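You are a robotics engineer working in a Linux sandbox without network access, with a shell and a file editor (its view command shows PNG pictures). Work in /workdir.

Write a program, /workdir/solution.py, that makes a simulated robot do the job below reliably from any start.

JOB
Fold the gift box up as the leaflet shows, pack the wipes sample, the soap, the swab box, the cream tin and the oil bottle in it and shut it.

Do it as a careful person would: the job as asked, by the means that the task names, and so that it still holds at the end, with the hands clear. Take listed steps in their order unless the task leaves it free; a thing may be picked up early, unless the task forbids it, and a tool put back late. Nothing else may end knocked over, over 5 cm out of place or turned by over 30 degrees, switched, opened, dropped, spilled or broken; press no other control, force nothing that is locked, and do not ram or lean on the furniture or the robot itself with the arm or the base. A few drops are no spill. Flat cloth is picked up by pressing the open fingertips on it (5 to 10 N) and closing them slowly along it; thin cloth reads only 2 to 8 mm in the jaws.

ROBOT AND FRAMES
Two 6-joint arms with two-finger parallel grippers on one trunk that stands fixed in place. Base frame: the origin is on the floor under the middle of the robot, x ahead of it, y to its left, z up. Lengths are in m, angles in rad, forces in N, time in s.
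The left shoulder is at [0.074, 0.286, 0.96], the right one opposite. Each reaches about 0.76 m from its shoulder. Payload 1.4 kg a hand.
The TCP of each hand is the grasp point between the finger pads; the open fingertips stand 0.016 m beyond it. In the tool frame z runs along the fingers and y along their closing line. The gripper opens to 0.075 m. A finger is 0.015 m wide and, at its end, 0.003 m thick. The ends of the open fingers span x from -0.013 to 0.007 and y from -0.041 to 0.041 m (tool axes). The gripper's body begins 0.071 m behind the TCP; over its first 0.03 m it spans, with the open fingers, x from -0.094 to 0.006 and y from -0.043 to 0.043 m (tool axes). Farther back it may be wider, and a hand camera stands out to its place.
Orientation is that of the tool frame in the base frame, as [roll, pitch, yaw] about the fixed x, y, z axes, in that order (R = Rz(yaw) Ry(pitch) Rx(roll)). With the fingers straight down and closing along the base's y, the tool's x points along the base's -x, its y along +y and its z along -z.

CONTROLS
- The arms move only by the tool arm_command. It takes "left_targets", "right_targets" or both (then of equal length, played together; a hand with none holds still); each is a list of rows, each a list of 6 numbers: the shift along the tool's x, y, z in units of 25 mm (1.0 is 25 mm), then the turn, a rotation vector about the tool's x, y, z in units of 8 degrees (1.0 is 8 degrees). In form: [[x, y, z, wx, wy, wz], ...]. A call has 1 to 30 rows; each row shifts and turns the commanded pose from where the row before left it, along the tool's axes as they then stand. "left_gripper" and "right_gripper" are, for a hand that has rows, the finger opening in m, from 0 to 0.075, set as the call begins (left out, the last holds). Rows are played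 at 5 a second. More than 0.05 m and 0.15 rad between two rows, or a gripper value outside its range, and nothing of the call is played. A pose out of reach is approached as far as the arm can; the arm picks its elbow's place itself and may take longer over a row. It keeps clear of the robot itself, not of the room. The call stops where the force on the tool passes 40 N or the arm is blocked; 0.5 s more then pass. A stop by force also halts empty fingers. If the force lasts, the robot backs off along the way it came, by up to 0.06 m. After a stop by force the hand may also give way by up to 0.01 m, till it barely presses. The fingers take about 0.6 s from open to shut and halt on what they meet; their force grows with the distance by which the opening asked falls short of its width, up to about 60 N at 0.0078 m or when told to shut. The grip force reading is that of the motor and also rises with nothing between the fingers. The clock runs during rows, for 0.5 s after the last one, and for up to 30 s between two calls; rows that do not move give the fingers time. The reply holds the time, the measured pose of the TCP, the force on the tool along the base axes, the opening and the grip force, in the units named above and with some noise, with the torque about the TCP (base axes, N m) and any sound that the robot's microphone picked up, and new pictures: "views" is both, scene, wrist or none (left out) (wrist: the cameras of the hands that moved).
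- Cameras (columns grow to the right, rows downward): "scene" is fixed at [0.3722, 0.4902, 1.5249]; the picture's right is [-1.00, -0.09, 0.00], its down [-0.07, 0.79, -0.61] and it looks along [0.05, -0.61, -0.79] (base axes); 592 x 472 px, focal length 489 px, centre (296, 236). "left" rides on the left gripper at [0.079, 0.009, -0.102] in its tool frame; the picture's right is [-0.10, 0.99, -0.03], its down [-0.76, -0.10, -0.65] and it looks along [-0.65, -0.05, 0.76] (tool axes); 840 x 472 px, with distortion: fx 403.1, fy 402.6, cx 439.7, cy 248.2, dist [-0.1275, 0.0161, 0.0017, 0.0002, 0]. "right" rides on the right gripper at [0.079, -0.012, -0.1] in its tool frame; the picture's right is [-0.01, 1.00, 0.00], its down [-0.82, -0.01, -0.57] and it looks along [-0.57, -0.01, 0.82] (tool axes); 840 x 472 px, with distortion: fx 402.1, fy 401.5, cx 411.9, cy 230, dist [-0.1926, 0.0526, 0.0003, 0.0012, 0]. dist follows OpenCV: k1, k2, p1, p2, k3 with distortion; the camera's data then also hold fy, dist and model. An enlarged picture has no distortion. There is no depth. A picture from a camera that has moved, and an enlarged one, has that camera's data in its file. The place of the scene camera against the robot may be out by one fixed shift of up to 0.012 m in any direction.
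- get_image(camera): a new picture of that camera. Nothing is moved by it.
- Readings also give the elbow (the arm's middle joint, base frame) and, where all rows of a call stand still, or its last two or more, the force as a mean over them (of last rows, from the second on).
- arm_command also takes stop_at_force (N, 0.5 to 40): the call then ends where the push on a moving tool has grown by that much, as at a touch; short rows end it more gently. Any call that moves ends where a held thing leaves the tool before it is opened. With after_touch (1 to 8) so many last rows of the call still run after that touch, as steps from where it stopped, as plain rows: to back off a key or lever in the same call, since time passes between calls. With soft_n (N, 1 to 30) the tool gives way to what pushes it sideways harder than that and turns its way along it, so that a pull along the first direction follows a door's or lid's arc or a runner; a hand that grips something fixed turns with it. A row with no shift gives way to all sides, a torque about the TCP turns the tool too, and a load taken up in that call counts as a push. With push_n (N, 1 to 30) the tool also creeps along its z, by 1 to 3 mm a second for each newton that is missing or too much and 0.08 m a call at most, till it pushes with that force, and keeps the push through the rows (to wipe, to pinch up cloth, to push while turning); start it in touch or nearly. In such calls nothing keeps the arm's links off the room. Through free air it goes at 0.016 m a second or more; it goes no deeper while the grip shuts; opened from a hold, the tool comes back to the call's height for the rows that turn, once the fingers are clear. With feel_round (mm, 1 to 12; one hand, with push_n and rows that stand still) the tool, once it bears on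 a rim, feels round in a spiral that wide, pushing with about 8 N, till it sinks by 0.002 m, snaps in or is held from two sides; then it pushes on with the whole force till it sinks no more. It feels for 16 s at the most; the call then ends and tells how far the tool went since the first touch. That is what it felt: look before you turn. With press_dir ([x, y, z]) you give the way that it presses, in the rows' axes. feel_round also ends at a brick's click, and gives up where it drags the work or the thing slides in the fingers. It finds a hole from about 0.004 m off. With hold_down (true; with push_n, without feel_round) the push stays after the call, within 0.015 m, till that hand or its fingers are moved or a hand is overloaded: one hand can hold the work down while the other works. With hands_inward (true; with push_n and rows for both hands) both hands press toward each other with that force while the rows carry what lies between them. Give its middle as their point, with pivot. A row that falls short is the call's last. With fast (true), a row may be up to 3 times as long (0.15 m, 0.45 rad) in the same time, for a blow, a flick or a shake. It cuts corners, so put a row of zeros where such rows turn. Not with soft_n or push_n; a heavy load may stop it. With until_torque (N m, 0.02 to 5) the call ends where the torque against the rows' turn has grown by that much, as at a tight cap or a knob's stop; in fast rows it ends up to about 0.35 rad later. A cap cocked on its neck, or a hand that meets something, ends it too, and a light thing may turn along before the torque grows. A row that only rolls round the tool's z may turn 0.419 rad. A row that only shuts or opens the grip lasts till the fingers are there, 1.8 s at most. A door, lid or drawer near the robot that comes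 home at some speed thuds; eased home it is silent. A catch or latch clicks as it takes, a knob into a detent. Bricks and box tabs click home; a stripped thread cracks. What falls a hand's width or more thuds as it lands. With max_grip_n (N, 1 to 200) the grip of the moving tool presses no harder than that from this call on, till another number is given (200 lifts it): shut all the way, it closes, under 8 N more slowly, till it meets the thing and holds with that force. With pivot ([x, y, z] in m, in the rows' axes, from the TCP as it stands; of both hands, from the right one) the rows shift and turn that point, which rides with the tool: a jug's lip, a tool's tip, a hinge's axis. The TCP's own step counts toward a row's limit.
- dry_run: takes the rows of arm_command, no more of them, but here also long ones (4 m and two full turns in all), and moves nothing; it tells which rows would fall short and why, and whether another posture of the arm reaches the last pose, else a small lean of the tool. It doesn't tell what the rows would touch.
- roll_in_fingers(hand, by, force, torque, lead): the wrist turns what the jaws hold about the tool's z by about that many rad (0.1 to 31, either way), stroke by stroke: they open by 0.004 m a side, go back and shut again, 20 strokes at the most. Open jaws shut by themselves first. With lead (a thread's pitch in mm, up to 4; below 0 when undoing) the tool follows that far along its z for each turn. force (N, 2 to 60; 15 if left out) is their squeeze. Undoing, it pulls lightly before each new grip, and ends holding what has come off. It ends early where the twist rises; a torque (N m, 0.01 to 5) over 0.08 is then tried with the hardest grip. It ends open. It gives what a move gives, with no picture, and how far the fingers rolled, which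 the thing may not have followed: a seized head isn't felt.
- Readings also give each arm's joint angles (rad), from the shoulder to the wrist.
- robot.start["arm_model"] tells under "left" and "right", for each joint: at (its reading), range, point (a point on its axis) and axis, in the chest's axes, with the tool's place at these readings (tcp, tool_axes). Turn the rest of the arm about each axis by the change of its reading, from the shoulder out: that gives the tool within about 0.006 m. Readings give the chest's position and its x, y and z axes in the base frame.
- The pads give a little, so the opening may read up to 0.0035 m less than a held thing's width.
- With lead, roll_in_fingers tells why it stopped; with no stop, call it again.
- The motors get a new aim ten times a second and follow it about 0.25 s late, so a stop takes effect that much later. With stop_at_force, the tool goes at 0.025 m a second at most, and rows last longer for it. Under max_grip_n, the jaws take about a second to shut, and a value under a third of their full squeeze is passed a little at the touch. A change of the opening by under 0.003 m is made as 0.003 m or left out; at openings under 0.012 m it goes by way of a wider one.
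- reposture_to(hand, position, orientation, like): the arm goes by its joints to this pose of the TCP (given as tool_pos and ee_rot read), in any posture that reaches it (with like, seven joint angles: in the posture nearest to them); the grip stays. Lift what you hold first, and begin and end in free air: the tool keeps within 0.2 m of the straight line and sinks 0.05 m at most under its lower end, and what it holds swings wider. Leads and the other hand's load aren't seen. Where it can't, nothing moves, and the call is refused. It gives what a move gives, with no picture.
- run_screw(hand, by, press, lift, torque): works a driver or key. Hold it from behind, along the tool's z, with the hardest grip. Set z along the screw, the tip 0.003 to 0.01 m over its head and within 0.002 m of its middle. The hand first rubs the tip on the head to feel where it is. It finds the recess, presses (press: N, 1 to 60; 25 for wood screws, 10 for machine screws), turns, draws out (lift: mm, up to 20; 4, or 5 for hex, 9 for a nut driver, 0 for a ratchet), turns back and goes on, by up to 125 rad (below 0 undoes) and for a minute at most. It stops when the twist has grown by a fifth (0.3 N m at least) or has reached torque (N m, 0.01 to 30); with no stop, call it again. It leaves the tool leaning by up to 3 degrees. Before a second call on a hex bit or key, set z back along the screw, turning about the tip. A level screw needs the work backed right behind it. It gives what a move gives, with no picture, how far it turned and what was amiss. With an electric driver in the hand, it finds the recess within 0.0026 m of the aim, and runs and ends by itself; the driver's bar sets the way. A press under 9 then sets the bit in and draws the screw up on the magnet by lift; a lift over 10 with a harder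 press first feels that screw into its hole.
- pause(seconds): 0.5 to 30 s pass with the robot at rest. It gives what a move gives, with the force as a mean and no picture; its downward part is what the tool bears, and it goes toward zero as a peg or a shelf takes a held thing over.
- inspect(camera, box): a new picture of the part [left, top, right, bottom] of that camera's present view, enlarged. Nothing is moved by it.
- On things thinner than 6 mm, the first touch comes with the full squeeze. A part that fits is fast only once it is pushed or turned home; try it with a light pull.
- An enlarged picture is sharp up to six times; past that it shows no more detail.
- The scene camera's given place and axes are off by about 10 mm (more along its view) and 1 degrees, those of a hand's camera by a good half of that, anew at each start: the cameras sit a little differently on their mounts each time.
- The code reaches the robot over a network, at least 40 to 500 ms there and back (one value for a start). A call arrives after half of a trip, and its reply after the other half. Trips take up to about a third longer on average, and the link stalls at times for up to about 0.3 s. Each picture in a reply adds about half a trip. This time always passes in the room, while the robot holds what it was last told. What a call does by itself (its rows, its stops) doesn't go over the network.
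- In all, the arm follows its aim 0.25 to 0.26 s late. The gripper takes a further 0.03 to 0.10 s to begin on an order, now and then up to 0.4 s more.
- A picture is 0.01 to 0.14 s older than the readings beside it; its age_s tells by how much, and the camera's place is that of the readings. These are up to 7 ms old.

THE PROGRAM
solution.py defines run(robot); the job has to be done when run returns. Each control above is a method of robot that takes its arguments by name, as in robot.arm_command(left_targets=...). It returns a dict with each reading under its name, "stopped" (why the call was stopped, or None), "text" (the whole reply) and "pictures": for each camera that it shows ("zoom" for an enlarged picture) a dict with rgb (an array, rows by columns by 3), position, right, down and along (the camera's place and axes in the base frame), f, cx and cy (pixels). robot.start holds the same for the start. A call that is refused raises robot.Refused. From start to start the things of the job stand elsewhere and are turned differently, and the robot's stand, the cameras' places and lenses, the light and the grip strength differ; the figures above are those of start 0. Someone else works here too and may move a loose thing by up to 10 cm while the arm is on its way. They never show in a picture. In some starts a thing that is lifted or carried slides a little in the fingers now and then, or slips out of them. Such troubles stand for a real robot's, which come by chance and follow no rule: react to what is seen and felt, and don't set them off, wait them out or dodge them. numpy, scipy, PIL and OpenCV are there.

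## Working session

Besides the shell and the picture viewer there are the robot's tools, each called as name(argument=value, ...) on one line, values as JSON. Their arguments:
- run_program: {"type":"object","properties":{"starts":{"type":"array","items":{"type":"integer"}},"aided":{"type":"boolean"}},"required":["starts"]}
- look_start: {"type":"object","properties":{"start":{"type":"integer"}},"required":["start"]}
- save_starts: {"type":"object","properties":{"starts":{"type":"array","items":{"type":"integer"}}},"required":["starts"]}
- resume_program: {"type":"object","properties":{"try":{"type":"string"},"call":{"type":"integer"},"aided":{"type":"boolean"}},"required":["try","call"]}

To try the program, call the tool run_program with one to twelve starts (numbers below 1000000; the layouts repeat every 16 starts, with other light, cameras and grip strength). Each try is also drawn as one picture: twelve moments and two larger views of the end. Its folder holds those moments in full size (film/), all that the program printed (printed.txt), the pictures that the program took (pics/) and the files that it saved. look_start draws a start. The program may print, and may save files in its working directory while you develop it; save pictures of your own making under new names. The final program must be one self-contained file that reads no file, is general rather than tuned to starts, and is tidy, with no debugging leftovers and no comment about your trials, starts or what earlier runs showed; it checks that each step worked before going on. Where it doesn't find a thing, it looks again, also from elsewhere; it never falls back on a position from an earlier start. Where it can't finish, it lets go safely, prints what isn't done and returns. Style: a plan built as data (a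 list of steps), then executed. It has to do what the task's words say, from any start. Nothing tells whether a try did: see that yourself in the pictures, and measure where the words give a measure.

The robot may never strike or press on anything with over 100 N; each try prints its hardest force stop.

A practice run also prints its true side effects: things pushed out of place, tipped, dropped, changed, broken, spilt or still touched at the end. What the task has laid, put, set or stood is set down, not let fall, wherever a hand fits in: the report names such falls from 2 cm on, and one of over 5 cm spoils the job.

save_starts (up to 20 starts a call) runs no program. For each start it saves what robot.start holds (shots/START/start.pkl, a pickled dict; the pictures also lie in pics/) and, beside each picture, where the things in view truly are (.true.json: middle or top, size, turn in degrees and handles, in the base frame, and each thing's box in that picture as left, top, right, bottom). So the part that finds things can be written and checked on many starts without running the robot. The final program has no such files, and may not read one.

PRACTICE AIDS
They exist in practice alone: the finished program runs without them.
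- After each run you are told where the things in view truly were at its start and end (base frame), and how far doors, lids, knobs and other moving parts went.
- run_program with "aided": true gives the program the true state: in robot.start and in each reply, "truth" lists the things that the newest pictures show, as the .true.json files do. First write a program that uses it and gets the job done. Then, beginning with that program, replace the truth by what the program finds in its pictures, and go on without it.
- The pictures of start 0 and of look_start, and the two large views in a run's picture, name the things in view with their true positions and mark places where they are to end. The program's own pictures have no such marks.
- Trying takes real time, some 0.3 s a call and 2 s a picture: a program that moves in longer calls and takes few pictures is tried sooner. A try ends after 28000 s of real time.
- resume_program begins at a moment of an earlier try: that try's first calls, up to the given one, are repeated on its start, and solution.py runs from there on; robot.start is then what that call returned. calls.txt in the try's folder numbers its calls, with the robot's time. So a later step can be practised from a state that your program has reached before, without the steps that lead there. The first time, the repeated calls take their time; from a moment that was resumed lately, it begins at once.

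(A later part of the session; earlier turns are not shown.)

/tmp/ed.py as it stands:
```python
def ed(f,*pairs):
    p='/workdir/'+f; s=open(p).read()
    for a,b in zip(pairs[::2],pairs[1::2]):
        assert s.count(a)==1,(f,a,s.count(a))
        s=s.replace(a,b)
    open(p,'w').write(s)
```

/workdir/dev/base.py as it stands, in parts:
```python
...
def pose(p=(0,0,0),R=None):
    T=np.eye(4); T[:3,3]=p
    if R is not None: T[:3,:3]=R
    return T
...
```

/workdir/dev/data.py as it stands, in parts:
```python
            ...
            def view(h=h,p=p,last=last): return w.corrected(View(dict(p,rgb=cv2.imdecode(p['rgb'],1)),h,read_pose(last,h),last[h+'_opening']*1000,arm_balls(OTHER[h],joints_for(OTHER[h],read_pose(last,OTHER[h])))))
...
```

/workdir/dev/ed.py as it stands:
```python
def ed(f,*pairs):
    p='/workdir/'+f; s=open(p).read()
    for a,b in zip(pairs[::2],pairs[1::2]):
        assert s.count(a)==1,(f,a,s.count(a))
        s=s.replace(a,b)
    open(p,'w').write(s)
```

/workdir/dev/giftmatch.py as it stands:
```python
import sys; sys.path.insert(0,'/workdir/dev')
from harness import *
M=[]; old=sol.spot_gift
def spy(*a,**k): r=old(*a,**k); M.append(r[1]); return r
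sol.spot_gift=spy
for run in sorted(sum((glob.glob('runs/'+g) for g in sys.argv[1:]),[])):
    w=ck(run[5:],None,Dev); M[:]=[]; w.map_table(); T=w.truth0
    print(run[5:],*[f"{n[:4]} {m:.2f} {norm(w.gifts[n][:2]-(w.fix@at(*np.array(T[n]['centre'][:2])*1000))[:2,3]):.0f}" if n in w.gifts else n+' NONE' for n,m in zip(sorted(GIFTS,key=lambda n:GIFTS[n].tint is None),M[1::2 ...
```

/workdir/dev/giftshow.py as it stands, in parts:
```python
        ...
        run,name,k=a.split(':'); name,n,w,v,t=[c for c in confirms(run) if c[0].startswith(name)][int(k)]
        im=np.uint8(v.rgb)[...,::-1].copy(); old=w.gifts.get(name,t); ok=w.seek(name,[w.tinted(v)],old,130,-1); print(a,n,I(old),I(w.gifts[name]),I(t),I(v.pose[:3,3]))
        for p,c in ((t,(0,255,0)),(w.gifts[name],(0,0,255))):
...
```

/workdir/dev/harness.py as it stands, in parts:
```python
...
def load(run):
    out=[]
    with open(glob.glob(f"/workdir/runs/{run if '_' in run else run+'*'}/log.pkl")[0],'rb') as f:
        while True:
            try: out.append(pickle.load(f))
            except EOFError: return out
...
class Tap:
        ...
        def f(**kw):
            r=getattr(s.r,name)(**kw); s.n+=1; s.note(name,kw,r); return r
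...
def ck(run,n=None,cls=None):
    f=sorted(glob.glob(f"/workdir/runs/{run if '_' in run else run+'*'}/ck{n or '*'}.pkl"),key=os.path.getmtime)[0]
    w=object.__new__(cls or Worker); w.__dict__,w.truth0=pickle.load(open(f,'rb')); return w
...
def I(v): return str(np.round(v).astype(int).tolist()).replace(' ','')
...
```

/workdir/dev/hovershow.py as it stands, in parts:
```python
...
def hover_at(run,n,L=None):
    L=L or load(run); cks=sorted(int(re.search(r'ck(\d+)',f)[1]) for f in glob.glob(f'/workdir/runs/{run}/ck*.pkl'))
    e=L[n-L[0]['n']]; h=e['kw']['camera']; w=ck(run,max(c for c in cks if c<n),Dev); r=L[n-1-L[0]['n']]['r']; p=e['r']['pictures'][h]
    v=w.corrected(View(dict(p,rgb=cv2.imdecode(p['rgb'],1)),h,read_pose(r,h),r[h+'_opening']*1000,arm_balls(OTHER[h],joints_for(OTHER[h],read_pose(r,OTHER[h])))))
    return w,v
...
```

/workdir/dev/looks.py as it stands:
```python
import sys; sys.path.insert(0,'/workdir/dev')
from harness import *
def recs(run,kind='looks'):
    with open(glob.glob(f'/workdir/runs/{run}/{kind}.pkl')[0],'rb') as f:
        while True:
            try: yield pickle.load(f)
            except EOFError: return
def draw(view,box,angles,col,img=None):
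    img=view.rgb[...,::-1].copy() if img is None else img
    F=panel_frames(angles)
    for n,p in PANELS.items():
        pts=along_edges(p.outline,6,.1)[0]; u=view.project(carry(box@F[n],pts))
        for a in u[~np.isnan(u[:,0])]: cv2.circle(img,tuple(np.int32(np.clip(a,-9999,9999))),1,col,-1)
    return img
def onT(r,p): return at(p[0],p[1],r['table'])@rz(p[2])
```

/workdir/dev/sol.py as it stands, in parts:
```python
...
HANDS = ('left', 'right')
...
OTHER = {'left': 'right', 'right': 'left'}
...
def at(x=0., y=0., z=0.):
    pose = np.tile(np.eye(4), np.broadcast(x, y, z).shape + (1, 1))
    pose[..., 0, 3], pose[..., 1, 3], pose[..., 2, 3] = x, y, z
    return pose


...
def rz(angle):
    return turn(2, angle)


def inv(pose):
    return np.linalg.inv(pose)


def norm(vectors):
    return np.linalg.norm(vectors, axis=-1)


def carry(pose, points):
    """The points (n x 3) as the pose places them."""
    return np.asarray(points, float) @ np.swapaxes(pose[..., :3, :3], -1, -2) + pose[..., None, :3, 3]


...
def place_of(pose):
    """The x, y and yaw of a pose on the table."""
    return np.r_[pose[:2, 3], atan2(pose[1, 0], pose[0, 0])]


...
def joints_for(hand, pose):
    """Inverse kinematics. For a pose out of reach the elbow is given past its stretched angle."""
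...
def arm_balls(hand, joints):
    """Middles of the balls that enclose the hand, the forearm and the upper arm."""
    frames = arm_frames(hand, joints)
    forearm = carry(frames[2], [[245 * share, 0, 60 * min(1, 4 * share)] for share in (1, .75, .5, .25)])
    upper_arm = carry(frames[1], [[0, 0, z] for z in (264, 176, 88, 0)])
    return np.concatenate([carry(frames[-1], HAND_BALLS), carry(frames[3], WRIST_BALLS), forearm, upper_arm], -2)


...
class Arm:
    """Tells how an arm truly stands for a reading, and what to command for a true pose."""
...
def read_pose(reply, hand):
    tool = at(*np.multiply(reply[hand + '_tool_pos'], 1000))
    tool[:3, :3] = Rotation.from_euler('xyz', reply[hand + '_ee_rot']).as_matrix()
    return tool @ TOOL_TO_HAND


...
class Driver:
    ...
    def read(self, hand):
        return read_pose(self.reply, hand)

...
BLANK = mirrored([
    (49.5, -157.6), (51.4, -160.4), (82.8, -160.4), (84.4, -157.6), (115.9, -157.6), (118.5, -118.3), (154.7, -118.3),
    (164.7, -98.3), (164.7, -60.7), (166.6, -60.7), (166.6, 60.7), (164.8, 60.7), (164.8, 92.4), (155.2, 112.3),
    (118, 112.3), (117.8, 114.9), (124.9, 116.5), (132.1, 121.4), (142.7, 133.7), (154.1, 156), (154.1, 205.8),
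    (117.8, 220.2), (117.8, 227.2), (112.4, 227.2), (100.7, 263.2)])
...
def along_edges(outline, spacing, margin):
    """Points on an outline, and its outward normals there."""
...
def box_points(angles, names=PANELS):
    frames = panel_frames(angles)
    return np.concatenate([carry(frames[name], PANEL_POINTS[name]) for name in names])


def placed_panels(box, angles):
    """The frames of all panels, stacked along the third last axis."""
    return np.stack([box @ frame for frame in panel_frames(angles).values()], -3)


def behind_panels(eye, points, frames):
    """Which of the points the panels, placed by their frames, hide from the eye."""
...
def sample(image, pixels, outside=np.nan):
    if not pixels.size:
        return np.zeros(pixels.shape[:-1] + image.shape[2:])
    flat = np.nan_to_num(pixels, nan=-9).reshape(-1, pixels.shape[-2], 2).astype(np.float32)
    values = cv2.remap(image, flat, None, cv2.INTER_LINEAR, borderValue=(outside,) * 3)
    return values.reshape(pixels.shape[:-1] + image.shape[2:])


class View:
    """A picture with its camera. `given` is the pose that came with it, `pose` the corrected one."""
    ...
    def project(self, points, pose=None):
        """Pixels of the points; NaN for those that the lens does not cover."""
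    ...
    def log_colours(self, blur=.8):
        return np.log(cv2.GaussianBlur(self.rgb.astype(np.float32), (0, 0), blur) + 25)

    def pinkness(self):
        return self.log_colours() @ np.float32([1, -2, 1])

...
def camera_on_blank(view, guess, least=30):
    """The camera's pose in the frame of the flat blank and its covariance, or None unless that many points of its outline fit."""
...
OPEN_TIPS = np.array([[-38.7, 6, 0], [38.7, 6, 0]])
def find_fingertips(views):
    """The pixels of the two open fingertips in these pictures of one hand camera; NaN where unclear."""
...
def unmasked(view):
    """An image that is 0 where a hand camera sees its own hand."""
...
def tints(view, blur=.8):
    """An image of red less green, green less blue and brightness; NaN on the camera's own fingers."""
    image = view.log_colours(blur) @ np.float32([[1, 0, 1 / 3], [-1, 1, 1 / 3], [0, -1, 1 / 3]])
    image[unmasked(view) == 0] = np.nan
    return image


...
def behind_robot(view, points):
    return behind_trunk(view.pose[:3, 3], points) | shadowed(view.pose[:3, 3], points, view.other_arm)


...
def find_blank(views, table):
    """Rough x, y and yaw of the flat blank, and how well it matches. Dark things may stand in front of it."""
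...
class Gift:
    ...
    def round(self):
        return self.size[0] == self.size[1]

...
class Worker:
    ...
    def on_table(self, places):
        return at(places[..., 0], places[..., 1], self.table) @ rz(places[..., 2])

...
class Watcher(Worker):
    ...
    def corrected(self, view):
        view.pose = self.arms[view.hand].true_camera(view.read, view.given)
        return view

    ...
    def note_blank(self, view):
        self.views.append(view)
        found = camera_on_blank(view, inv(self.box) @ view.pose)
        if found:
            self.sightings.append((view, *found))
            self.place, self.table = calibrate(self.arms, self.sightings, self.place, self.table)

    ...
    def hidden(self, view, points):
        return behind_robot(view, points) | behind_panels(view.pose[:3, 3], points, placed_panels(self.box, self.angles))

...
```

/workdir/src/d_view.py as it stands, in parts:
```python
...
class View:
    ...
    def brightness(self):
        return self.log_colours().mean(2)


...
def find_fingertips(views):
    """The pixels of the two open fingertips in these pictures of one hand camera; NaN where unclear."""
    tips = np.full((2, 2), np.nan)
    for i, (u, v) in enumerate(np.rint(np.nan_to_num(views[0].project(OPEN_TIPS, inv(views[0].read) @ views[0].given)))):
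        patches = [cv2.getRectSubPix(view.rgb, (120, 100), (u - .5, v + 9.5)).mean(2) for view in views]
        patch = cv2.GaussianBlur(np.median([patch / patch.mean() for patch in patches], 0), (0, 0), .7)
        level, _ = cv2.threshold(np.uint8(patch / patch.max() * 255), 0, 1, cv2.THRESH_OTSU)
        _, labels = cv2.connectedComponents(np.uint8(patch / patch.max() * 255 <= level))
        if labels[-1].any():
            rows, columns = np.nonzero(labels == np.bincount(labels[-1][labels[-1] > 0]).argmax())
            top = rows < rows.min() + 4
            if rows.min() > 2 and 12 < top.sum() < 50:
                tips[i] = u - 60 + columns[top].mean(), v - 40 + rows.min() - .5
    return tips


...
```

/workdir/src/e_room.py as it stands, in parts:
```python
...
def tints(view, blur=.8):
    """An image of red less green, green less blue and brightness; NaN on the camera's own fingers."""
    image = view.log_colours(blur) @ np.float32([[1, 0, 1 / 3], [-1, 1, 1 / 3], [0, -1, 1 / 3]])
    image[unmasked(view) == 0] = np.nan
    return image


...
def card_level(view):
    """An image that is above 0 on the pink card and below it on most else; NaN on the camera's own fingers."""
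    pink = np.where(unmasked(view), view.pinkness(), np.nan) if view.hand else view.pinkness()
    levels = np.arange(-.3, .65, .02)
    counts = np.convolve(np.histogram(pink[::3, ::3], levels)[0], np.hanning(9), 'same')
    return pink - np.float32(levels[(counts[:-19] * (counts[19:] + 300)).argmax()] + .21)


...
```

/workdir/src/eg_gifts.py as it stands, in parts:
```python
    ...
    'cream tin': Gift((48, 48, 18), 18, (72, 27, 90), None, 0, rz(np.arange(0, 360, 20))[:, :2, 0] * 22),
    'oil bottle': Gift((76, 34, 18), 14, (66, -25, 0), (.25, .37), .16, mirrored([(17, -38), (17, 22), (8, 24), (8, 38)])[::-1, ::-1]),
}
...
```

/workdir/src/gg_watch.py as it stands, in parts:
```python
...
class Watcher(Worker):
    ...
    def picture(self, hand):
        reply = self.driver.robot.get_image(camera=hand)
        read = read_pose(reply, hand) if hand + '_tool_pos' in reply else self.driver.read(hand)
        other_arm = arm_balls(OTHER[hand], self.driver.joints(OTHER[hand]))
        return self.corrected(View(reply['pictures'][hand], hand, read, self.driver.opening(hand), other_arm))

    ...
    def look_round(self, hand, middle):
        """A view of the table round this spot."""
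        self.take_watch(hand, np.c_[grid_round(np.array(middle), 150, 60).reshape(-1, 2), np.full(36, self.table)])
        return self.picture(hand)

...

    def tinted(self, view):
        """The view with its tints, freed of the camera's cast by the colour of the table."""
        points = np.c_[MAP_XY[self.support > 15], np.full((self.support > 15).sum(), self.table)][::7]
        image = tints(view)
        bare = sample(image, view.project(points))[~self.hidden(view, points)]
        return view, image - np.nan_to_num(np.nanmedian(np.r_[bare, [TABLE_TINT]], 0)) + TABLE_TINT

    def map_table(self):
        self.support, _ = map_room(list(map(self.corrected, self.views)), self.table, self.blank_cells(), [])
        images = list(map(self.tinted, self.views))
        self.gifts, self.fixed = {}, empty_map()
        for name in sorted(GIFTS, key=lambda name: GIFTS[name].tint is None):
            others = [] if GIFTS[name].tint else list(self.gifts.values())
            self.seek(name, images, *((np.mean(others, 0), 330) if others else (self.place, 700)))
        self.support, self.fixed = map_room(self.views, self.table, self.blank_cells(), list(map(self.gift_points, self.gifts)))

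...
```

```bash
cd /workdir && cat > /tmp/t.py <<'E'
import sys; sys.path.insert(0,'/workdir/dev')
from hovershow import *
D={}
for run in sorted(sum((glob.glob('runs/'+g) for g in ('075*','078*','082*','083*')),[])):
  w=ck(run[5:],None,Dev)
  for h in HANDS:
    R={k:[] for k in ['table','finger','card',*GIFTS]}
    P0=np.c_[MAP_XY[w.support > 15], np.full((w.support > 15).sum(), w.table)][::7]
    for v in w.views:
        if v.hand!=h: continue
        im=tints(v); t=np.nanmedian(sample(im,v.project(P0))[~w.hidden(v,P0)],0); R['table'].append(t)
        raw=v.log_colours(3)@np.float32([[1, 0, 1 / 3], [-1, 1, 1 / 3], [0, -1, 1 / 3]]); f=raw[unmasked(v)==0]; f=f[f[:,2]<np.median(f[:,2])]; R['finger'].append(np.median(f,0)-t)
        P1=carry(w.box,box_points(FLAT)[::9]); R['card'].append(np.nanmedian(sample(im,v.project(P1)),0)-t)
        for name in GIFTS:
            if name not in w.gifts: continue
            pts=carry(w.on_table(w.gifts[name]),[[x,y,16] for x in range(-25,20,4) for y in range(-14,15,4)])
            a=sample(im,v.project(pts))[~w.hidden(v,pts)]-t; R[name]+=list(a[np.isfinite(a[:,0])])
    for name in GIFTS:
        a=np.array(R[name]).reshape(-1,3)
        if GIFTS[name].tint and len(a): s=a[:,:2]@GIFTS[name].tint; a=a[s>=np.median(s)]
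        R[name]=a if len(a) else np.full((1,3),np.nan)
    D[run[5:],h]={k:np.nanmedian(v,0)[:2] for k,v in R.items()}
pickle.dump(D,open('/tmp/tints.pkl','wb'))
A={k:np.array([d[k] for d in D.values()]) for k in R}; np.set_printoptions(precision=3)
for k in A: print(k,np.nanmean(A[k],0),np.nanstd(A[k],0),np.nanmin(A[k],0),np.nanmax(A[k],0))
for n in GIFTS: print(n,*[f"{t} {np.nanmean(A[n]-r,0)}{np.nanstd(A[n]-r,0)}" for t,r in (('raw',-A['table']),('fing',A['finger']),('card',A['card']))])
E
python /tmp/t.py 2>&1 | grep -v Warn
```

```text
  P1=carry(w.box,box_points(FLAT)[::9]); R['card'].append(np.nanmedian(sample(im,v.project(P1)),0)-t)
  return np.nanmean(a, axis, out=out, keepdims=keepdims)
table [0.048 0.121] [0.048 0.056] [-0.046 -0.015] [0.189 0.266]
finger [-0.028 -0.082] [0.023 0.038] [-0.087 -0.17 ] [ 0.017 -0.02 ]
card [ 0.2  -0.16] [0.024 0.037] [ 0.13  -0.254] [ 0.259 -0.086]
wipes sample [-0.104  0.346] [0.024 0.063] [-0.155  0.234] [-0.048  0.475]
soap [0.029 0.352] [0.021 0.051] [-0.017  0.244] [0.082 0.435]
swab box [-0.276 -0.264] [0.034 0.046] [-0.371 -0.376] [-0.204 -0.185]
cream tin [-0.051 -0.083] [0.022 0.04 ] [-0.095 -0.187] [-0.006 -0.007]
oil bottle [0.253 0.287] [0.051 0.092] [0.124 0.058] [0.383 0.574]
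wipes sample raw [-0.056  0.467][0.045 0.084] fing [-0.075  0.428][0.02  0.058] card [-0.304  0.506][0.023 0.055]
soap raw [0.076 0.473][0.046 0.072] fing [0.057 0.434][0.021 0.049] card [-0.172  0.511][0.02  0.051]
swab box raw [-0.229 -0.143][0.048 0.053] fing [-0.248 -0.182][0.026 0.026] card [-0.476 -0.104][0.034 0.033]
cream tin raw [-0.004  0.038][0.043 0.054] fing [-0.023 -0.002][0.014 0.023] card [-0.251  0.076][0.017 0.026]
oil bottle raw [0.3   0.408][0.069 0.111] fing [0.281 0.368][0.054 0.087] card [0.053 0.446][0.051 0.084]
```

```bash
cd /workdir && grep -n "tints(\|TABLE_TINT" src/*.py; cat > /tmp/t.py <<'E'
import sys; sys.path.insert(0,'/workdir/dev')
from harness import *
ims=[]
for run in ('083_start52','083_start34'):
    w=ck(run,None,Dev); L=load(run)[:70]; views=[]
    dec=lambda p:dict(p,rgb=cv2.imdecode(p['rgb'],1))
    views=[View(dec(L[0]['r']['pictures']['scene']))]; k=0
    for i,e in enumerate(L):
        if e['name']!='get_image': continue
        h=e['kw']['camera']; r=L[i-1]['r']
        if h=='scene': views.append(View(dec(e['r']['pictures'][h]))); ims.append(cv2.resize(views[-1].rgb,(420,300))); continue
        v=View(dec(e['r']['pictures'][h]),h,read_pose(r,h),75,arm_balls(OTHER[h],joints_for(OTHER[h],read_pose(r,OTHER[h]))))
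        guess,m=find_blank(views,740); views.append(v); ims.append(cv2.resize(v.rgb,(420,300))); found=None
        for veer, place in product((0, -20, 20, -40, 40), (guess, find_blank([v], 740)[0])):
            found = camera_on_blank(v, inv(w.on_table(place) @ at(y=50) @ rz(veer) @ at(y=-50)) @ v.pose, 90)
            if found: break
        print(run,e['n'],h,'true',I(w.place),'guess',I(guess),round(m,2),found and I(place_of(v.pose @ inv(found[0]))))
        if found:
            im=v.rgb.copy()
            for u in v.project(along_edges(BLANK,5,2)[0],found[0]):
                if np.isfinite(u).all(): cv2.circle(im,tuple(np.int32(u)),2,(0,255,0),-1)
            ims[-1]=cv2.resize(im,(420,300)); break
cv2.imwrite('/tmp/a.png',np.hstack(ims[:4])[...,::-1])
E
python /tmp/t.py 2>&1 | tail; head -16 runs/083_start52/calls.txt | cut -c1-60 | tr '\n' ';'
```

```text
src/e_room.py:75:def tints(view, blur=.8):
src/e_room.py:118:    seen = from_above(view, tints(view, 1.5), table)
src/eg_gifts.py:37:TABLE_TINT = np.float32([.05, .1, 0])
src/gg_watch.py:103:        image = tints(view)
src/gg_watch.py:105:        return view, image - np.nan_to_num(np.nanmedian(np.r_[bare, [TABLE_TINT]], 0)) + TABLE_TINT
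083_start52 8 left true [334,263,75] guess [330,265,75] 0.69 [327,272,75]
083_start34 8 left true [370,259,-22] guess [380,245,-21] 0.83 [373,249,-23]
1 2.7 s arm_command;2 3.8 s reposture_to;3 7.7 s arm_command;4 8.7 s reposture_to;5 9.1 s get_image;6 14.0 s arm_command;7 15.1 s reposture_to;8 15.5 s get_image;9 19.1 s arm_command;10 20.2 s reposture_to;11 20.5 s get_image;12 27.3 s arm_command;13 28.3 s reposture_to;14 28.7 s get_image;15 34.7 s arm_command;16 35.9 s reposture_to;
```

View /tmp/a.png

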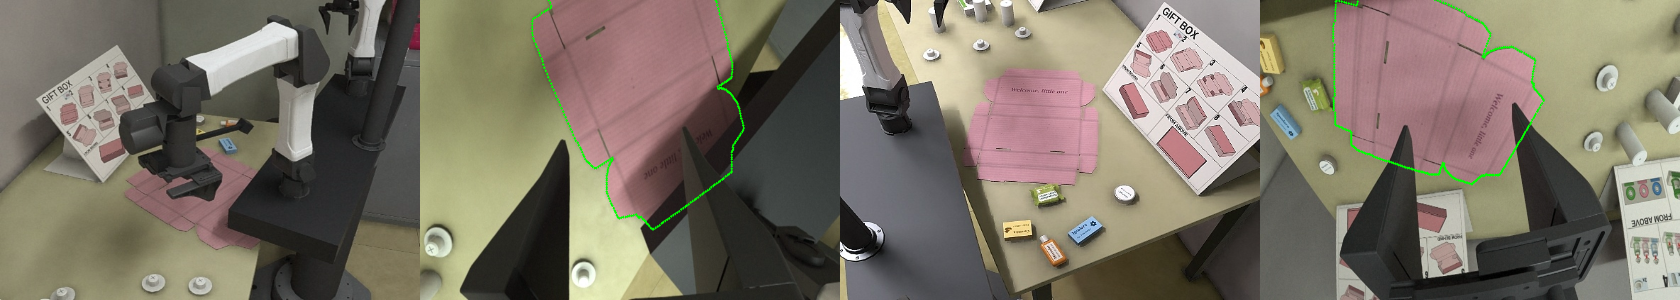

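```bash
cd /workdir && cat > dev/resight.py <<'E'
import sys; sys.path.insert(0,'/workdir/dev')
from harness import *
dec=lambda p:dict(p,rgb=cv2.imdecode(p['rgb'],1))
ims=[]
for run in sys.argv[1:]:
    w=ck(run,None,Dev); L=load(run)[:66]; good=w.arms; print(run,*[np.round(good[h].errors[:6],1) for h in HANDS]); w.arms={h:Arm(h) for h in HANDS}; w.views,w.sightings=[],[]; w.table=740.; o=[]
    for i,e in enumerate(L):
        if e['name']!='get_image' or e['n']<9: continue
        h=e['kw']['camera']; r=L[i-1]['r']
        v=w.corrected(View(dec(e['r']['pictures'][h]),h,read_pose(r,h),75,arm_balls(OTHER[h],joints_for(OTHER[h],read_pose(r,OTHER[h])))))
        n=len(w.sightings); im=v.rgb.copy()
        for u in v.project(carry(w.box,along_edges(BLANK,5,2)[0])):
            if np.isfinite(u).all(): cv2.circle(im,tuple(np.int32(u)),2,(0,255,0),-1)
        w.note_blank(v); o.append(h[0]+str(len(w.sightings)-n))
        if len(w.sightings)==n and len(o)%8 in (1,2,3,4,5): ims.append(cv2.resize(im,(336,189)))
    print(*o)
if ims: cv2.imwrite('/tmp/a.png',np.hstack(ims[::2][:5])[...,::-1])
E
python dev/resight.py 083_start52 083_start34; grep "^S survey" runs/08[23]*/out.txt runs/078*/out.txt | awk '{printf $5" "}'
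```

```text
083_start52 [-0.1  0.5  0.7 -0.8 -1.1 -0.6] [-0.9  0.2  0.2  2.6  1.7  0.6]
20 20 19 18 18 20 20 17 19 20 20 19 20 20 20 19 20 20 20 20 19 19 20 20 Traceback (most recent call last):
  File "/workdir/dev/resight.py", line 10, in <module>
    v=w.corrected(View(dec(e['r']['pictures'][h]),h,read_pose(r,h),75,arm_balls(OTHER[h],joints_for(OTHER[h],read_pose(r,OTHER[h])))))
                                                    ~~~~~~~~~^^^^^
  File "/workdir/dev/sol.py", line 234, in read_pose
    tool = at(*np.multiply(reply[hand + '_tool_pos'], 1000))
                           ~~~~~^^^^^^^^^^^^^^^^^^^^
KeyError: 'scene_tool_pos'
```

View /tmp/a.png

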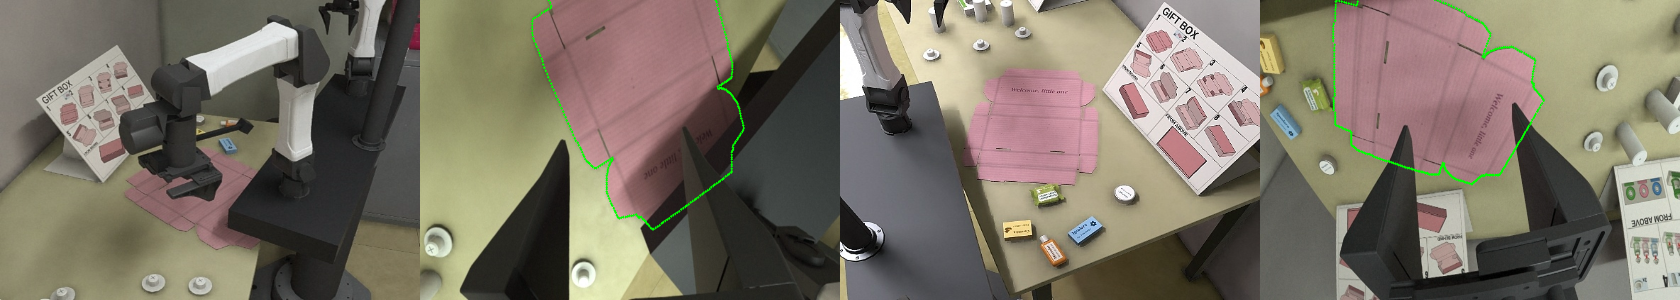

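```bash
cd /workdir && sed -i "s/L=load(run)\[:66\]/L=load(run)[:58]/" dev/resight.py && python dev/resight.py 083_start52 083_start34
```

```text
083_start52 [-0.1  0.5  0.7 -0.8 -1.1 -0.6] [-0.9  0.2  0.2  2.6  1.7  0.6]
l1 l0 l0 l0 l0 l0 l0 l0 r1 r1 r1 r1 r1 r1 r1
083_start34 [ 0.9 -0.1  1.   0.6  1.2 -0.4] [ 0.9  0.3 -1.  -4.1  0.1 -2.7]
l1 l1 l1 l1 l1 l1 l1 l1 r1 r1 r1 r1 r1 r1 r1
```

View /tmp/a.png

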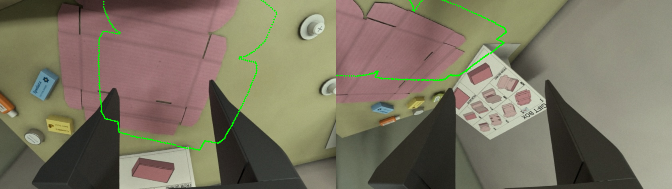

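```bash
cd /workdir && sed -i "s/^        if len(w.sightings)==n and/        if len(o) in (1,2,9,10): print(I(w.place),round(w.table),np.round(w.arms[h].errors,1))\n&/" dev/resight.py && python dev/resight.py 083_start52; grep -n "ERROR_SPREAD =" src/*.py
```

```text
083_start52 [-0.1  0.5  0.7 -0.8 -1.1 -0.6] [-0.9  0.2  0.2  2.6  1.7  0.6]
[376,299,88] 782 [ -0.2  -0.1   0.1  -1.   -3.    0.4  -1.4  -1.2  -1.4  -0.   -0.1  -0.   -6.4   6.8 -41.1  -0.1  -0.3 -12.2]
[376,299,88] 782 [ -0.2  -0.1   0.1  -1.   -3.    0.4  -1.4  -1.2  -1.4  -0.   -0.1  -0.   -6.4   6.8 -41.1  -0.1  -0.3 -12.2]
[333,263,77] 761 [-0.5 -0.2 -0.7  3.6  1.6 -0.  12.3 -2.9 10.3  0.1  0.  -0.1 -0.1  2.2 -4.2  0.5 -0.3 -0.2]
[332,261,77] 759 [-0.4 -0.4 -0.5  3.7  1.5 -0.  10.5 -4.6 10.8  0.1  0.1 -0.1 -1.   1.  -1.5  0.  -0.3  0.3]
l1 l0 l0 l0 l0 l0 l0 l0 r1 r1 r1 r1 r1 r1 r1
src/b_arm.py:87:    ERROR_SPREAD = np.array([1, 1, 1, 3, 3, 1] + [6, 6, 6, .4, .4, .4] + [5, 5, 5, .7, .7, .7])
```

```bash
cd /workdir && cat > /tmp/t.py <<'E'
import sys; sys.path.insert(0,'/workdir/dev')
from harness import *
F=[]; bad={k:[0,0] for k in range(1,9)}
for run in sorted(sum((glob.glob('runs/'+g) for g in ('074*','075*','078*','082*','083*')),[])):
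  w=ck(run[5:],None,Dev)
  for h in HANDS:
    V=[v for v,_,_ in w.sightings if v.hand==h]; p=V[0].project(OPEN_TIPS, inv(V[0].read) @ V[0].given); f=find_fingertips(V); F.append((f-p).ravel())
    if np.isnan(f).any() or np.abs(f-p).max()>30: print(run,h,(f-p).ravel(),w.arms[h].errors[12:])
    for k in bad:
        g=find_fingertips(V[:k]); bad[k][0]+=int(np.isnan(g[:,0]).sum()); bad[k][1]+=int((norm(g-f)>4).sum())
F=np.array(F); print(bad,len(F),np.nanstd(F,0),np.nanmax(np.abs(F),0),np.nanmax(np.abs(F[:,:2]-F[:,2:]),0))
E
python /tmp/t.py
```

```text
runs/074_start15 right [-41.6   0.6 -23.4   1.4] [ 8.1 -2.4  8.4 -0.8  0.5  0. ]
runs/075_start29 left [  4.4 -33.4  13.8 -33.6] [-3.2  8.7  4.  -0.8  0.  -0.2]
{1: [24, 9], 2: [17, 1], 3: [4, 0], 4: [1, 0], 5: [1, 0], 6: [0, 0], 7: [0, 0], 8: [0, 0]} 80 [10.9 10.5 10.1 10.4] [41.6 33.4 26.2 33.6] [26.7  4.5]
```

```bash
cd /workdir && cat > /tmp/e.py <<'E'
import sys; sys.path.insert(0,'/workdir/dev')
from ed import ed
ed('src/d_view.py',"(120, 100), (u - .5, v + 9.5)","(120, 110), (u - .5, v + 4.5)","v - 40 + rows.min()","v - 50 + rows.min()",
"        if labels[-1].any():","        if len(views) > 2 and labels[-1].any():",
'''    """An image of red less green, green less blue and brightness; NaN on the camera's own fingers."""
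    image = view.log_colours(blur) @ np.float32([[1, 0, 1 / 3], [-1, 1, 1 / 3], [0, -1, 1 / 3]])
    image[unmasked(view) == 0] = np.nan
''','''    """An image of red less green, green less blue and brightness. The camera's own fingers tell its cast, and are NaN."""
    image, hand = view.log_colours(blur) @ np.float32([[1, 0, 1 / 3], [-1, 1, 1 / 3], [0, -1, 1 / 3]]), unmasked(view) == 0
    image[..., :2] -= np.median(image[hand & (image[..., 2] <= np.median(image[hand, 2])), :2], 0) - [.02, .01]
    image[hand] = np.nan
''')
ed('src/eg_gifts.py',"TABLE_TINT = np.float32([.05, .1, 0])\n","","(.25, .37), .16","(.28, .35), .15")
s=open('src/gg_watch.py').read(); a=s.index("    def tinted("); b=s.index("    def map_table")
s=s[:a]+s[b:]; s=s.replace('self.tinted','tinted'); open('src/gg_watch.py','w').write(s)
E
sed -i 's#^ed(.src/d_view.py.,"(120, 100), (u - .5, v + 9.5)".*#&#' /tmp/e.py; python - <<'E'
s=open('/tmp/e.py').read()
s=s.replace('''labels[-1].any():",\n\'\'\'''','''labels[-1].any():")\ned('src/e_room.py',\'\'\'''')
open('/tmp/e.py','w').write(s)
E
python /tmp/e.py; sed -n 112,135p src/e_room.py; grep -n "tinted\|images" src/*.py | cut -c1-170
```

```text
BLIND, BARE, DARK, TAKEN = range(4)


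def table_votes(view, table, known, bodies):
    """What the view shows on each cell; it is BARE with the colour of the known cells, or behind one of the bodies."""
    seen = from_above(view, tints(view, 1.5), table)
    shown = ~np.isnan(seen[..., 0])
    shown[shown] = ~behind_robot(view, np.c_[MAP_XY[shown], np.full(shown.sum(), table)])
    if (shown & known).sum() < 150:
        return empty_map() + BLIND
    seen -= np.median(seen[shown & known], 0)
    covered = empty_map()
    for points in bodies:
        stamp(covered, cv2.convexHull(np.float32(cast_down(view, points, table)[:, :2]))[:, 0], 1)
    alike = (norm(seen[..., :2]) < .06) & (seen[..., 2] < .22)
    return np.select([~shown, grown(covered, 10) > 0, seen[..., 2] < -.45, alike], [BLIND, BARE, DARK, BARE], TAKEN)


def table_top(edges, gains, middle):
    """The table's cells and its yaw; its front and its right end are drawn along the edges and round the most gain."""
    best = -np.inf,
    for yaw in np.arange(-45, 45, .5):
src/eg_gifts.py:52:def spot_gift(gift, images, table, grid, yaws, hidden, taken):
src/eg_gifts.py:56:    for view, image in images:
src/gg_watch.py:102:        images = list(map(tinted, self.views))
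src/gg_watch.py:106:            self.seek(name, images, *((np.mean(others, 0), 330) if others else (self.place, 700)))
src/gg_watch.py:128:    def seek(self, name, images, middle, reach, least=.3):
src/gg_watch.py:129:        """Notes the place of a gift if the images show it near this spot, and tells whether they do."""
src/gg_watch.py:131:        spot = partial(spot_gift, GIFTS[name], images, self.table, hidden=self.hidden, taken=shrunk(taken, 5) | (self.support < -30))
src/gg_watch.py:146:        seen = self.seek(name, [tinted(view)], former, 60, .17)
src/gg_watch.py:163:            images = [tinted(self.look_round(hand, middle))]
src/gg_watch.py:164:            if self.seek(name, images, np.array(middle), 250):
src/gg_watch.py:166:                if self.seek(name, images + [tinted(self.picture(hand))], self.gifts.pop(name), 60, .33):
src/gg_watch.py:211:        images = list(map(tinted, views))
src/gg_watch.py:214:            if self.seek(name, images, former, 150, .42) and norm((self.gifts[name] - former)[:2]) < 15:
```

```bash
cd /workdir && cat > /tmp/e.py <<'E'
import sys; sys.path.insert(0,'/workdir/dev')
from ed import ed
ed('src/gg_watch.py',"        images = list(map(tinted, self.views))\n","","self.seek(name, images, *((","self.seek(name, self.views, *((",
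"def seek(self, name, images,","def seek(self, name, views,","if the images show it","if the views show it",
"        spot = partial(spot_gift","        images = [(view, tints(view)) for view in views]\n        spot = partial(spot_gift",
"[tinted(view)]","[view]","images = [tinted(self.look_round(hand, middle))]","view = self.look_round(hand, middle)",
"self.seek(name, images, np.array(middle), 250)","self.seek(name, [view], np.array(middle), 250)",
"images + [tinted(self.picture(hand))]","[view, self.picture(hand)]","        images = list(map(tinted, views))\n","",
"self.seek(name, images, former, 150","self.seek(name, views, former, 150")
ed('dev/giftshow.py',"[w.tinted(v)]","[v]")
E
python /tmp/e.py; dev/build; python dev/giftmatch.py '083*' > /tmp/m1.txt & cd /workdir; sleep 3; python dev/giftmatch.py '082*'; wait; cat /tmp/m1.txt; python dev/hovershow.py $(grep get_image runs/083_start52/calls.txt | awk '($1>169&&$1<176)||($1>206&&$1<213)||($1>234&&$1<241){print "083_start52:"$1}')
```

```text
082_start33 wipe 0.53 2 soap 0.70 2 swab 0.63 3 oil  0.64 1 crea 0.64 2
082_start35 wipe 0.41 2 soap 0.46 1 swab 0.76 1 oil  0.65 1 crea 0.72 1
082_start36 wipe 0.38 10 soap 0.54 1 swab 0.58 2 oil  0.44 1 crea 0.43 1
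082_start38 wipe 0.52 2 soap 0.54 1 swab 0.61 3 oil  0.51 2 crea 0.67 4
082_start45 wipe 0.55 1 soap 0.58 1 swab 0.66 2 oil  0.58 2 crea 0.55 1
082_start46 wipe 0.62 3 soap 0.48 2 swab 0.75 2 oil  0.55 2 crea 0.55 2
082_start47 wipe 0.43 1 soap 0.66 1 swab 0.68 1 oil  0.62 1 crea 0.68 1
082_start73 wipe 0.50 0 soap 0.58 2 swab 0.59 0 oil  0.58 1 crea 0.52 2
083_start34 wipe 0.51 2 soap 0.44 2 swab 0.73 3 oil  0.67 3 crea 0.68 2
083_start37 wipe 0.63 1 soap 0.68 1 swab 0.71 2 oil  0.60 1 crea 0.69 1
083_start39 wipe 0.54 2 soap 0.56 0 swab 0.58 3 oil  0.59 0 crea 0.58 1
083_start40 wipe 0.50 6 soap 0.60 2 swab 0.61 1 oil  0.61 1 crea 0.61 2
083_start44 wipe 0.56 3 soap 0.64 1 swab 0.67 3 oil  0.63 2 crea 0.67 3
083_start48 wipe 0.58 2 soap 0.62 4 swab 0.67 1 oil  0.61 2 crea 0.66 2
083_start52 wipe 0.34 4 soap 0.39 2 swab 0.71 3 oil  0.64 3 crea 0.65 3
083_start89 wipe 0.54 2 soap 0.68 2 swab 0.65 3 oil  0.63 1 crea 0.60 2
083_start52:172 slid [80,224,-64] [(array([ 80., 224., -64.]), np.float64(-5.0), np.float64(-0.61)), (array([-1.9,  1.3, -0. ]), np.float64(-189.0), np.float64(-0.1))]
083_start52:211 slid [56,224,-35] [(array([ 56. , 224. , -35.2]), np.float64(-7.5), np.float64(-0.69)), (array([ 0.5,  0.3, -0. ]), np.float64(-209.6), np.float64(-0.68))]
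083_start52:239 slid [-200,-200,42] [(array([-200. , -200. ,   41.6]), np.float64(-5.0), np.float64(-0.61)), (array([-2.1,  1. ,  0.2]), np.float64(-129.4), np.float64(0.61))]
```

View /tmp/a.png

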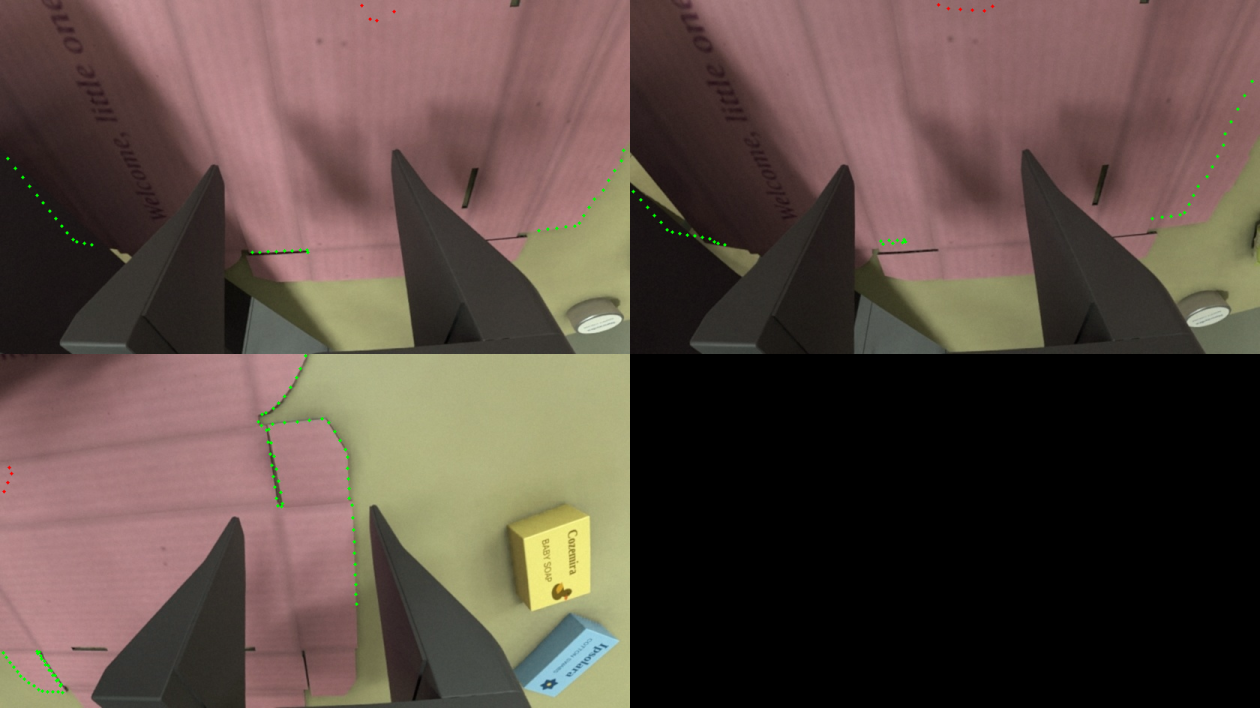

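```bash
cd /workdir && cat > /tmp/t.py <<'E'
import sys; sys.path.insert(0,'/workdir/dev')
from hovershow import *
from trackeval import recs
out=[]
def note(run,tag,v,w,place,angles):
    pink=np.where(unmasked(v), v.pinkness(), np.nan).astype(np.float32); box=w.on_table(place); fr=placed_panels(box,angles)
    P1=carry(box,box_points(angles)[::5]); c=sample(pink,v.project(P1))[~behind_robot(v,P1)]; c=c[np.isfinite(c)]
    P0=np.c_[MAP_XY[w.support > 15], np.full((w.support > 15).sum(), w.table)][::7]; t=sample(pink,v.project(P0))[~behind_robot(v,P0)&~behind_panels(v.pose[:3,3],P0-[0,0,3],fr)]; t=t[np.isfinite(t)]
    if len(c)<40 or len(t)<40: return
    L=v.log_colours()[unmasked(v)==0]; b=L.mean(1); f=np.median(L[b<=np.median(b)]@[1,-2,1])
    out.append((run,tag,np.percentile(c,25),np.percentile(t,70),f,np.histogram(pink[::3,::3],np.arange(-.5,.85,.02))[0],np.median(b)))
for run in sorted(sum((glob.glob('runs/'+g) for g in ('082*','083*')),[])):
    run=run[5:]; w=ck(run,None,Dev)
    for v in w.views: note(run,'s',v,w,w.place,FLAT)
    for r in list(recs(run))[::4]:
        for v in r['views'][-2:]: note(run,'l',v,w,*r['true'])
for n in (172,239): w,v=hover_at('083_start52',n); note('52','h',v,w,w.place,w.angles)
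pickle.dump(out,open('/tmp/pink.pkl','wb'))
E
python /tmp/t.py; cat > /tmp/u.py <<'E'
import pickle,numpy as np
np.set_printoptions(precision=3,suppress=True,linewidth=150)
o=pickle.load(open('/tmp/pink.pkl','rb')); c,t,f,H=[np.array([r[i] for r in o]) for i in (2,3,4,5)]; lv=np.arange(-.5,.85,.02)
pc=lambda a:np.percentile(a,[0,1,10,50,90,99,100])
print(len(o),'card',pc(c),'\ntable',pc(t),'\ngap',pc(c-t),'\ncard-f',pc(c-1.4*f),'\ntable-f',pc(t-1.4*f),np.polyfit(f,(c+t)/2,1))
def old(h,f):
    k=np.convolve(h[10:57],np.hanning(9),'same'); return lv[10:][(k[:-19]*(k[19:]+300)).argmax()]+.21
for name,fn in dict(old=old,fing=lambda h,f:1.4*f+.13,fing1=lambda h,f:f+.13,clip=lambda h,f:np.clip(old(h,f),f+.08,f+.2)).items():
    th=np.array([fn(h,x) for h,x in zip(H,f)]); print(name,pc(c-th),pc(th-t),(c-th)[-2:])
E
python /tmp/u.py
```

```text
780 card [-0.081  0.095  0.184  0.253  0.325  0.411  0.42 ] 
table [-0.287 -0.243 -0.13  -0.054  0.038  0.152  0.348] 
gap [-0.053  0.083  0.228  0.302  0.387  0.465  0.545] 
card-f [-0.024  0.097  0.217  0.293  0.344  0.38   0.411] 
table-f [-0.31  -0.184 -0.116 -0.009  0.042  0.134  0.378] [0.823 0.12 ]
old [-0.211 -0.077  0.073  0.134  0.163  0.193  0.21 ] [-0.197  0.038  0.141  0.172  0.227  0.335  0.737] [-0.211 -0.2  ]
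fing [-0.154 -0.033  0.087  0.163  0.214  0.25   0.281] [-0.248 -0.004  0.088  0.139  0.246  0.314  0.44 ] [0.087 0.186]
fing1 [-0.164 -0.025  0.087  0.152  0.202  0.232  0.254] [-0.222 -0.003  0.101  0.148  0.245  0.317  0.433] [0.093 0.167]
clip [-0.191 -0.043  0.071  0.134  0.163  0.19   0.209] [-0.197  0.038  0.14   0.172  0.233  0.335  0.503] [0.023 0.097]
```

```bash
cd /workdir && cat dev/trackeval.py | tail -22; (time python dev/trackeval.py '083_start52' '083_start39' '082_start35' '082_start45') 2>&1 | tail -12 | cut -c1-200; cat > /tmp/e.py <<'E'
import sys; sys.path.insert(0,'/workdir/dev')
from ed import ed
ed('src/e_room.py',"""    pink = np.where(unmasked(view), view.pinkness(), np.nan) if view.hand else view.pinkness()
    levels = np.arange(-.3, .65, .02)
""","""    if view.hand:
        return tints(view) @ np.float32([1, -1, 0]) - .15
    pink, levels = view.pinkness(), np.arange(-.3, .65, .02)
""")
ed('src/gg_watch.py',"if others else (self.place, 700)))","if others else (self.place, 700)), .22)")
E
python /tmp/e.py; dev/build; python dev/trackeval.py '083_start52' '083_start39' '082_start35' '082_start45' 2>&1 | tail -9 | cut -c1-200
```

```text
def one(run):
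    out=[]
    for i,r in enumerate(recs(run)):
        if r['tilt']>3 or i>={'074_start8':28,'069_start8':12}.get(run,99): break
        if out: r['angles']=dict(zip(FLAT,out[-1]['s'][3:]))
        t=time.time(); F,s,sp=fit(r); T=st(*r['true']); e=s-T; e[2]=wrap(e[2])
        out.append(dict(run=run,i=i,n=r['n'],e=e,s=s,T=T,sp=sp,t=time.time()-t,exp=list(r['expected']),sure=F.sure,doubt=F.doubtful(s),miss=F.agreement(s),sur=F.surprise(s).max(),rat=[F.rating(s[None])[0],F.rating(near(F,T)[None])[0]]))
    return out
def report(R,lim=6):
    R=[r for r in R if r['i']<{'074_start8':28,'069_start8':12}.get(r['run'],99)]
    for r in R:
        r['e'][5]+=r['e'][4]; r['e'][4]=0
        if r['T'][7]>80: r['e'][[8,12,16]]=0
    E=np.array([r['e'] for r in R]); print(len(R),'looks, s each',np.mean([r['t'] for r in R]).round(2))
    print('p90',np.percentile(np.abs(E),90,0)); print('names',[SH[k] for k in FLAT])
    bad=[r for r in R if norm(r['e'][:2])>5 or abs(r['e'][2])>2 or np.abs(r['e'][3:]).max()>lim]; print('bad',len(bad))
    for r in sorted(bad,key=lambda r:-np.abs(r['e']).max())[:int(os.environ.get('N',25))]:
        print(r['run'].replace('_start','_'),r['i'],I(r['e'][:3]),*[f"{SH[k]}={r['s'][3+j]:.0f}/{r['T'][3+j]:.0f}~{r['sp'][3+j]:.0f}" for j,k in enumerate(FLAT) if abs(r['e'][3+j])>lim],'exp',len(r['exp']) and SH[r['exp'][0]],'gain',round(r['rat'][0]-r['rat'][1]),'miss',round(r['miss'],2),'sur',round(r['sur']),*map(lambda k:SH.get(k,k),r['doubt']))
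if __name__=='__main__':
    from multiprocessing import Pool
    runs=[os.path.basename(d) for g in sys.argv[1:] for d in sorted(glob.glob('/workdir/runs/'+g)) if os.path.exists(d+'/looks.pkl') and '074_start13' not in d]
    R=sum(Pool(2).map(one,runs,1),[]); pickle.dump(R,open('/tmp/track.pkl','wb')); report(R)
083_52 30 [1,2,0] iw=64/91~1 exp bw gain 26 miss 0.83 sur 6 lfe rfe
083_52 31 [1,1,0] iw=64/91~1 exp flap gain 31 miss 0.85 sur 3
083_39 18 [0,1,0] iw=4/0~1 exp 0 gain 16 miss 0.86 sur 1
083_39 17 [1,1,0] iw=4/0~2 exp fw gain -1 miss 0.9 sur 3
082_35 27 [1,2,0] flap=69/63~2 exp lw gain -4 miss 0.81 sur 6
083_39 22 [-1,6,1] exp 0 gain 16 miss 0.86 sur 2
083_52 32 [5,-2,0] exp 0 gain 19 miss 0.79 sur 2 rfe
082_45 49 [5,-3,0] exp 0 gain 13 miss 0.7 sur 1 bw lid

real	1m22.013s
user	2m21.478s
sys	0m0.955s
083_39 21 [0,-1,0] fw=51/44~1 iw=0/2~3 exp fw gain -39 miss 0.67 sur 10 iw
083_52 29 [0,1,0] iw=67/90~3 lfe=80/90~1 rfe=81/90~1 exp fw gain -31 miss 0.8 sur 33 lfe rfe
083_52 30 [1,2,0] iw=66/91~1 exp bw gain 24 miss 0.82 sur 7 lfe rfe
083_39 22 [1,7,0] iw=1/1~1 exp 0 gain -1 miss 0.78 sur 6 fw
083_52 31 [1,1,0] iw=65/91~1 exp flap gain 27 miss 0.86 sur 4 rfe
083_39 18 [0,1,0] iw=4/0~1 exp 0 gain 17 miss 0.86 sur 1
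082_35 27 [1,2,0] flap=69/63~2 exp lw gain -5 miss 0.8 sur 6 flap
083_39 17 [1,1,0] iw=4/0~2 exp fw gain 0 miss 0.9 sur 3
083_52 32 [5,-2,0] exp 0 gain 15 miss 0.8 sur 2
```

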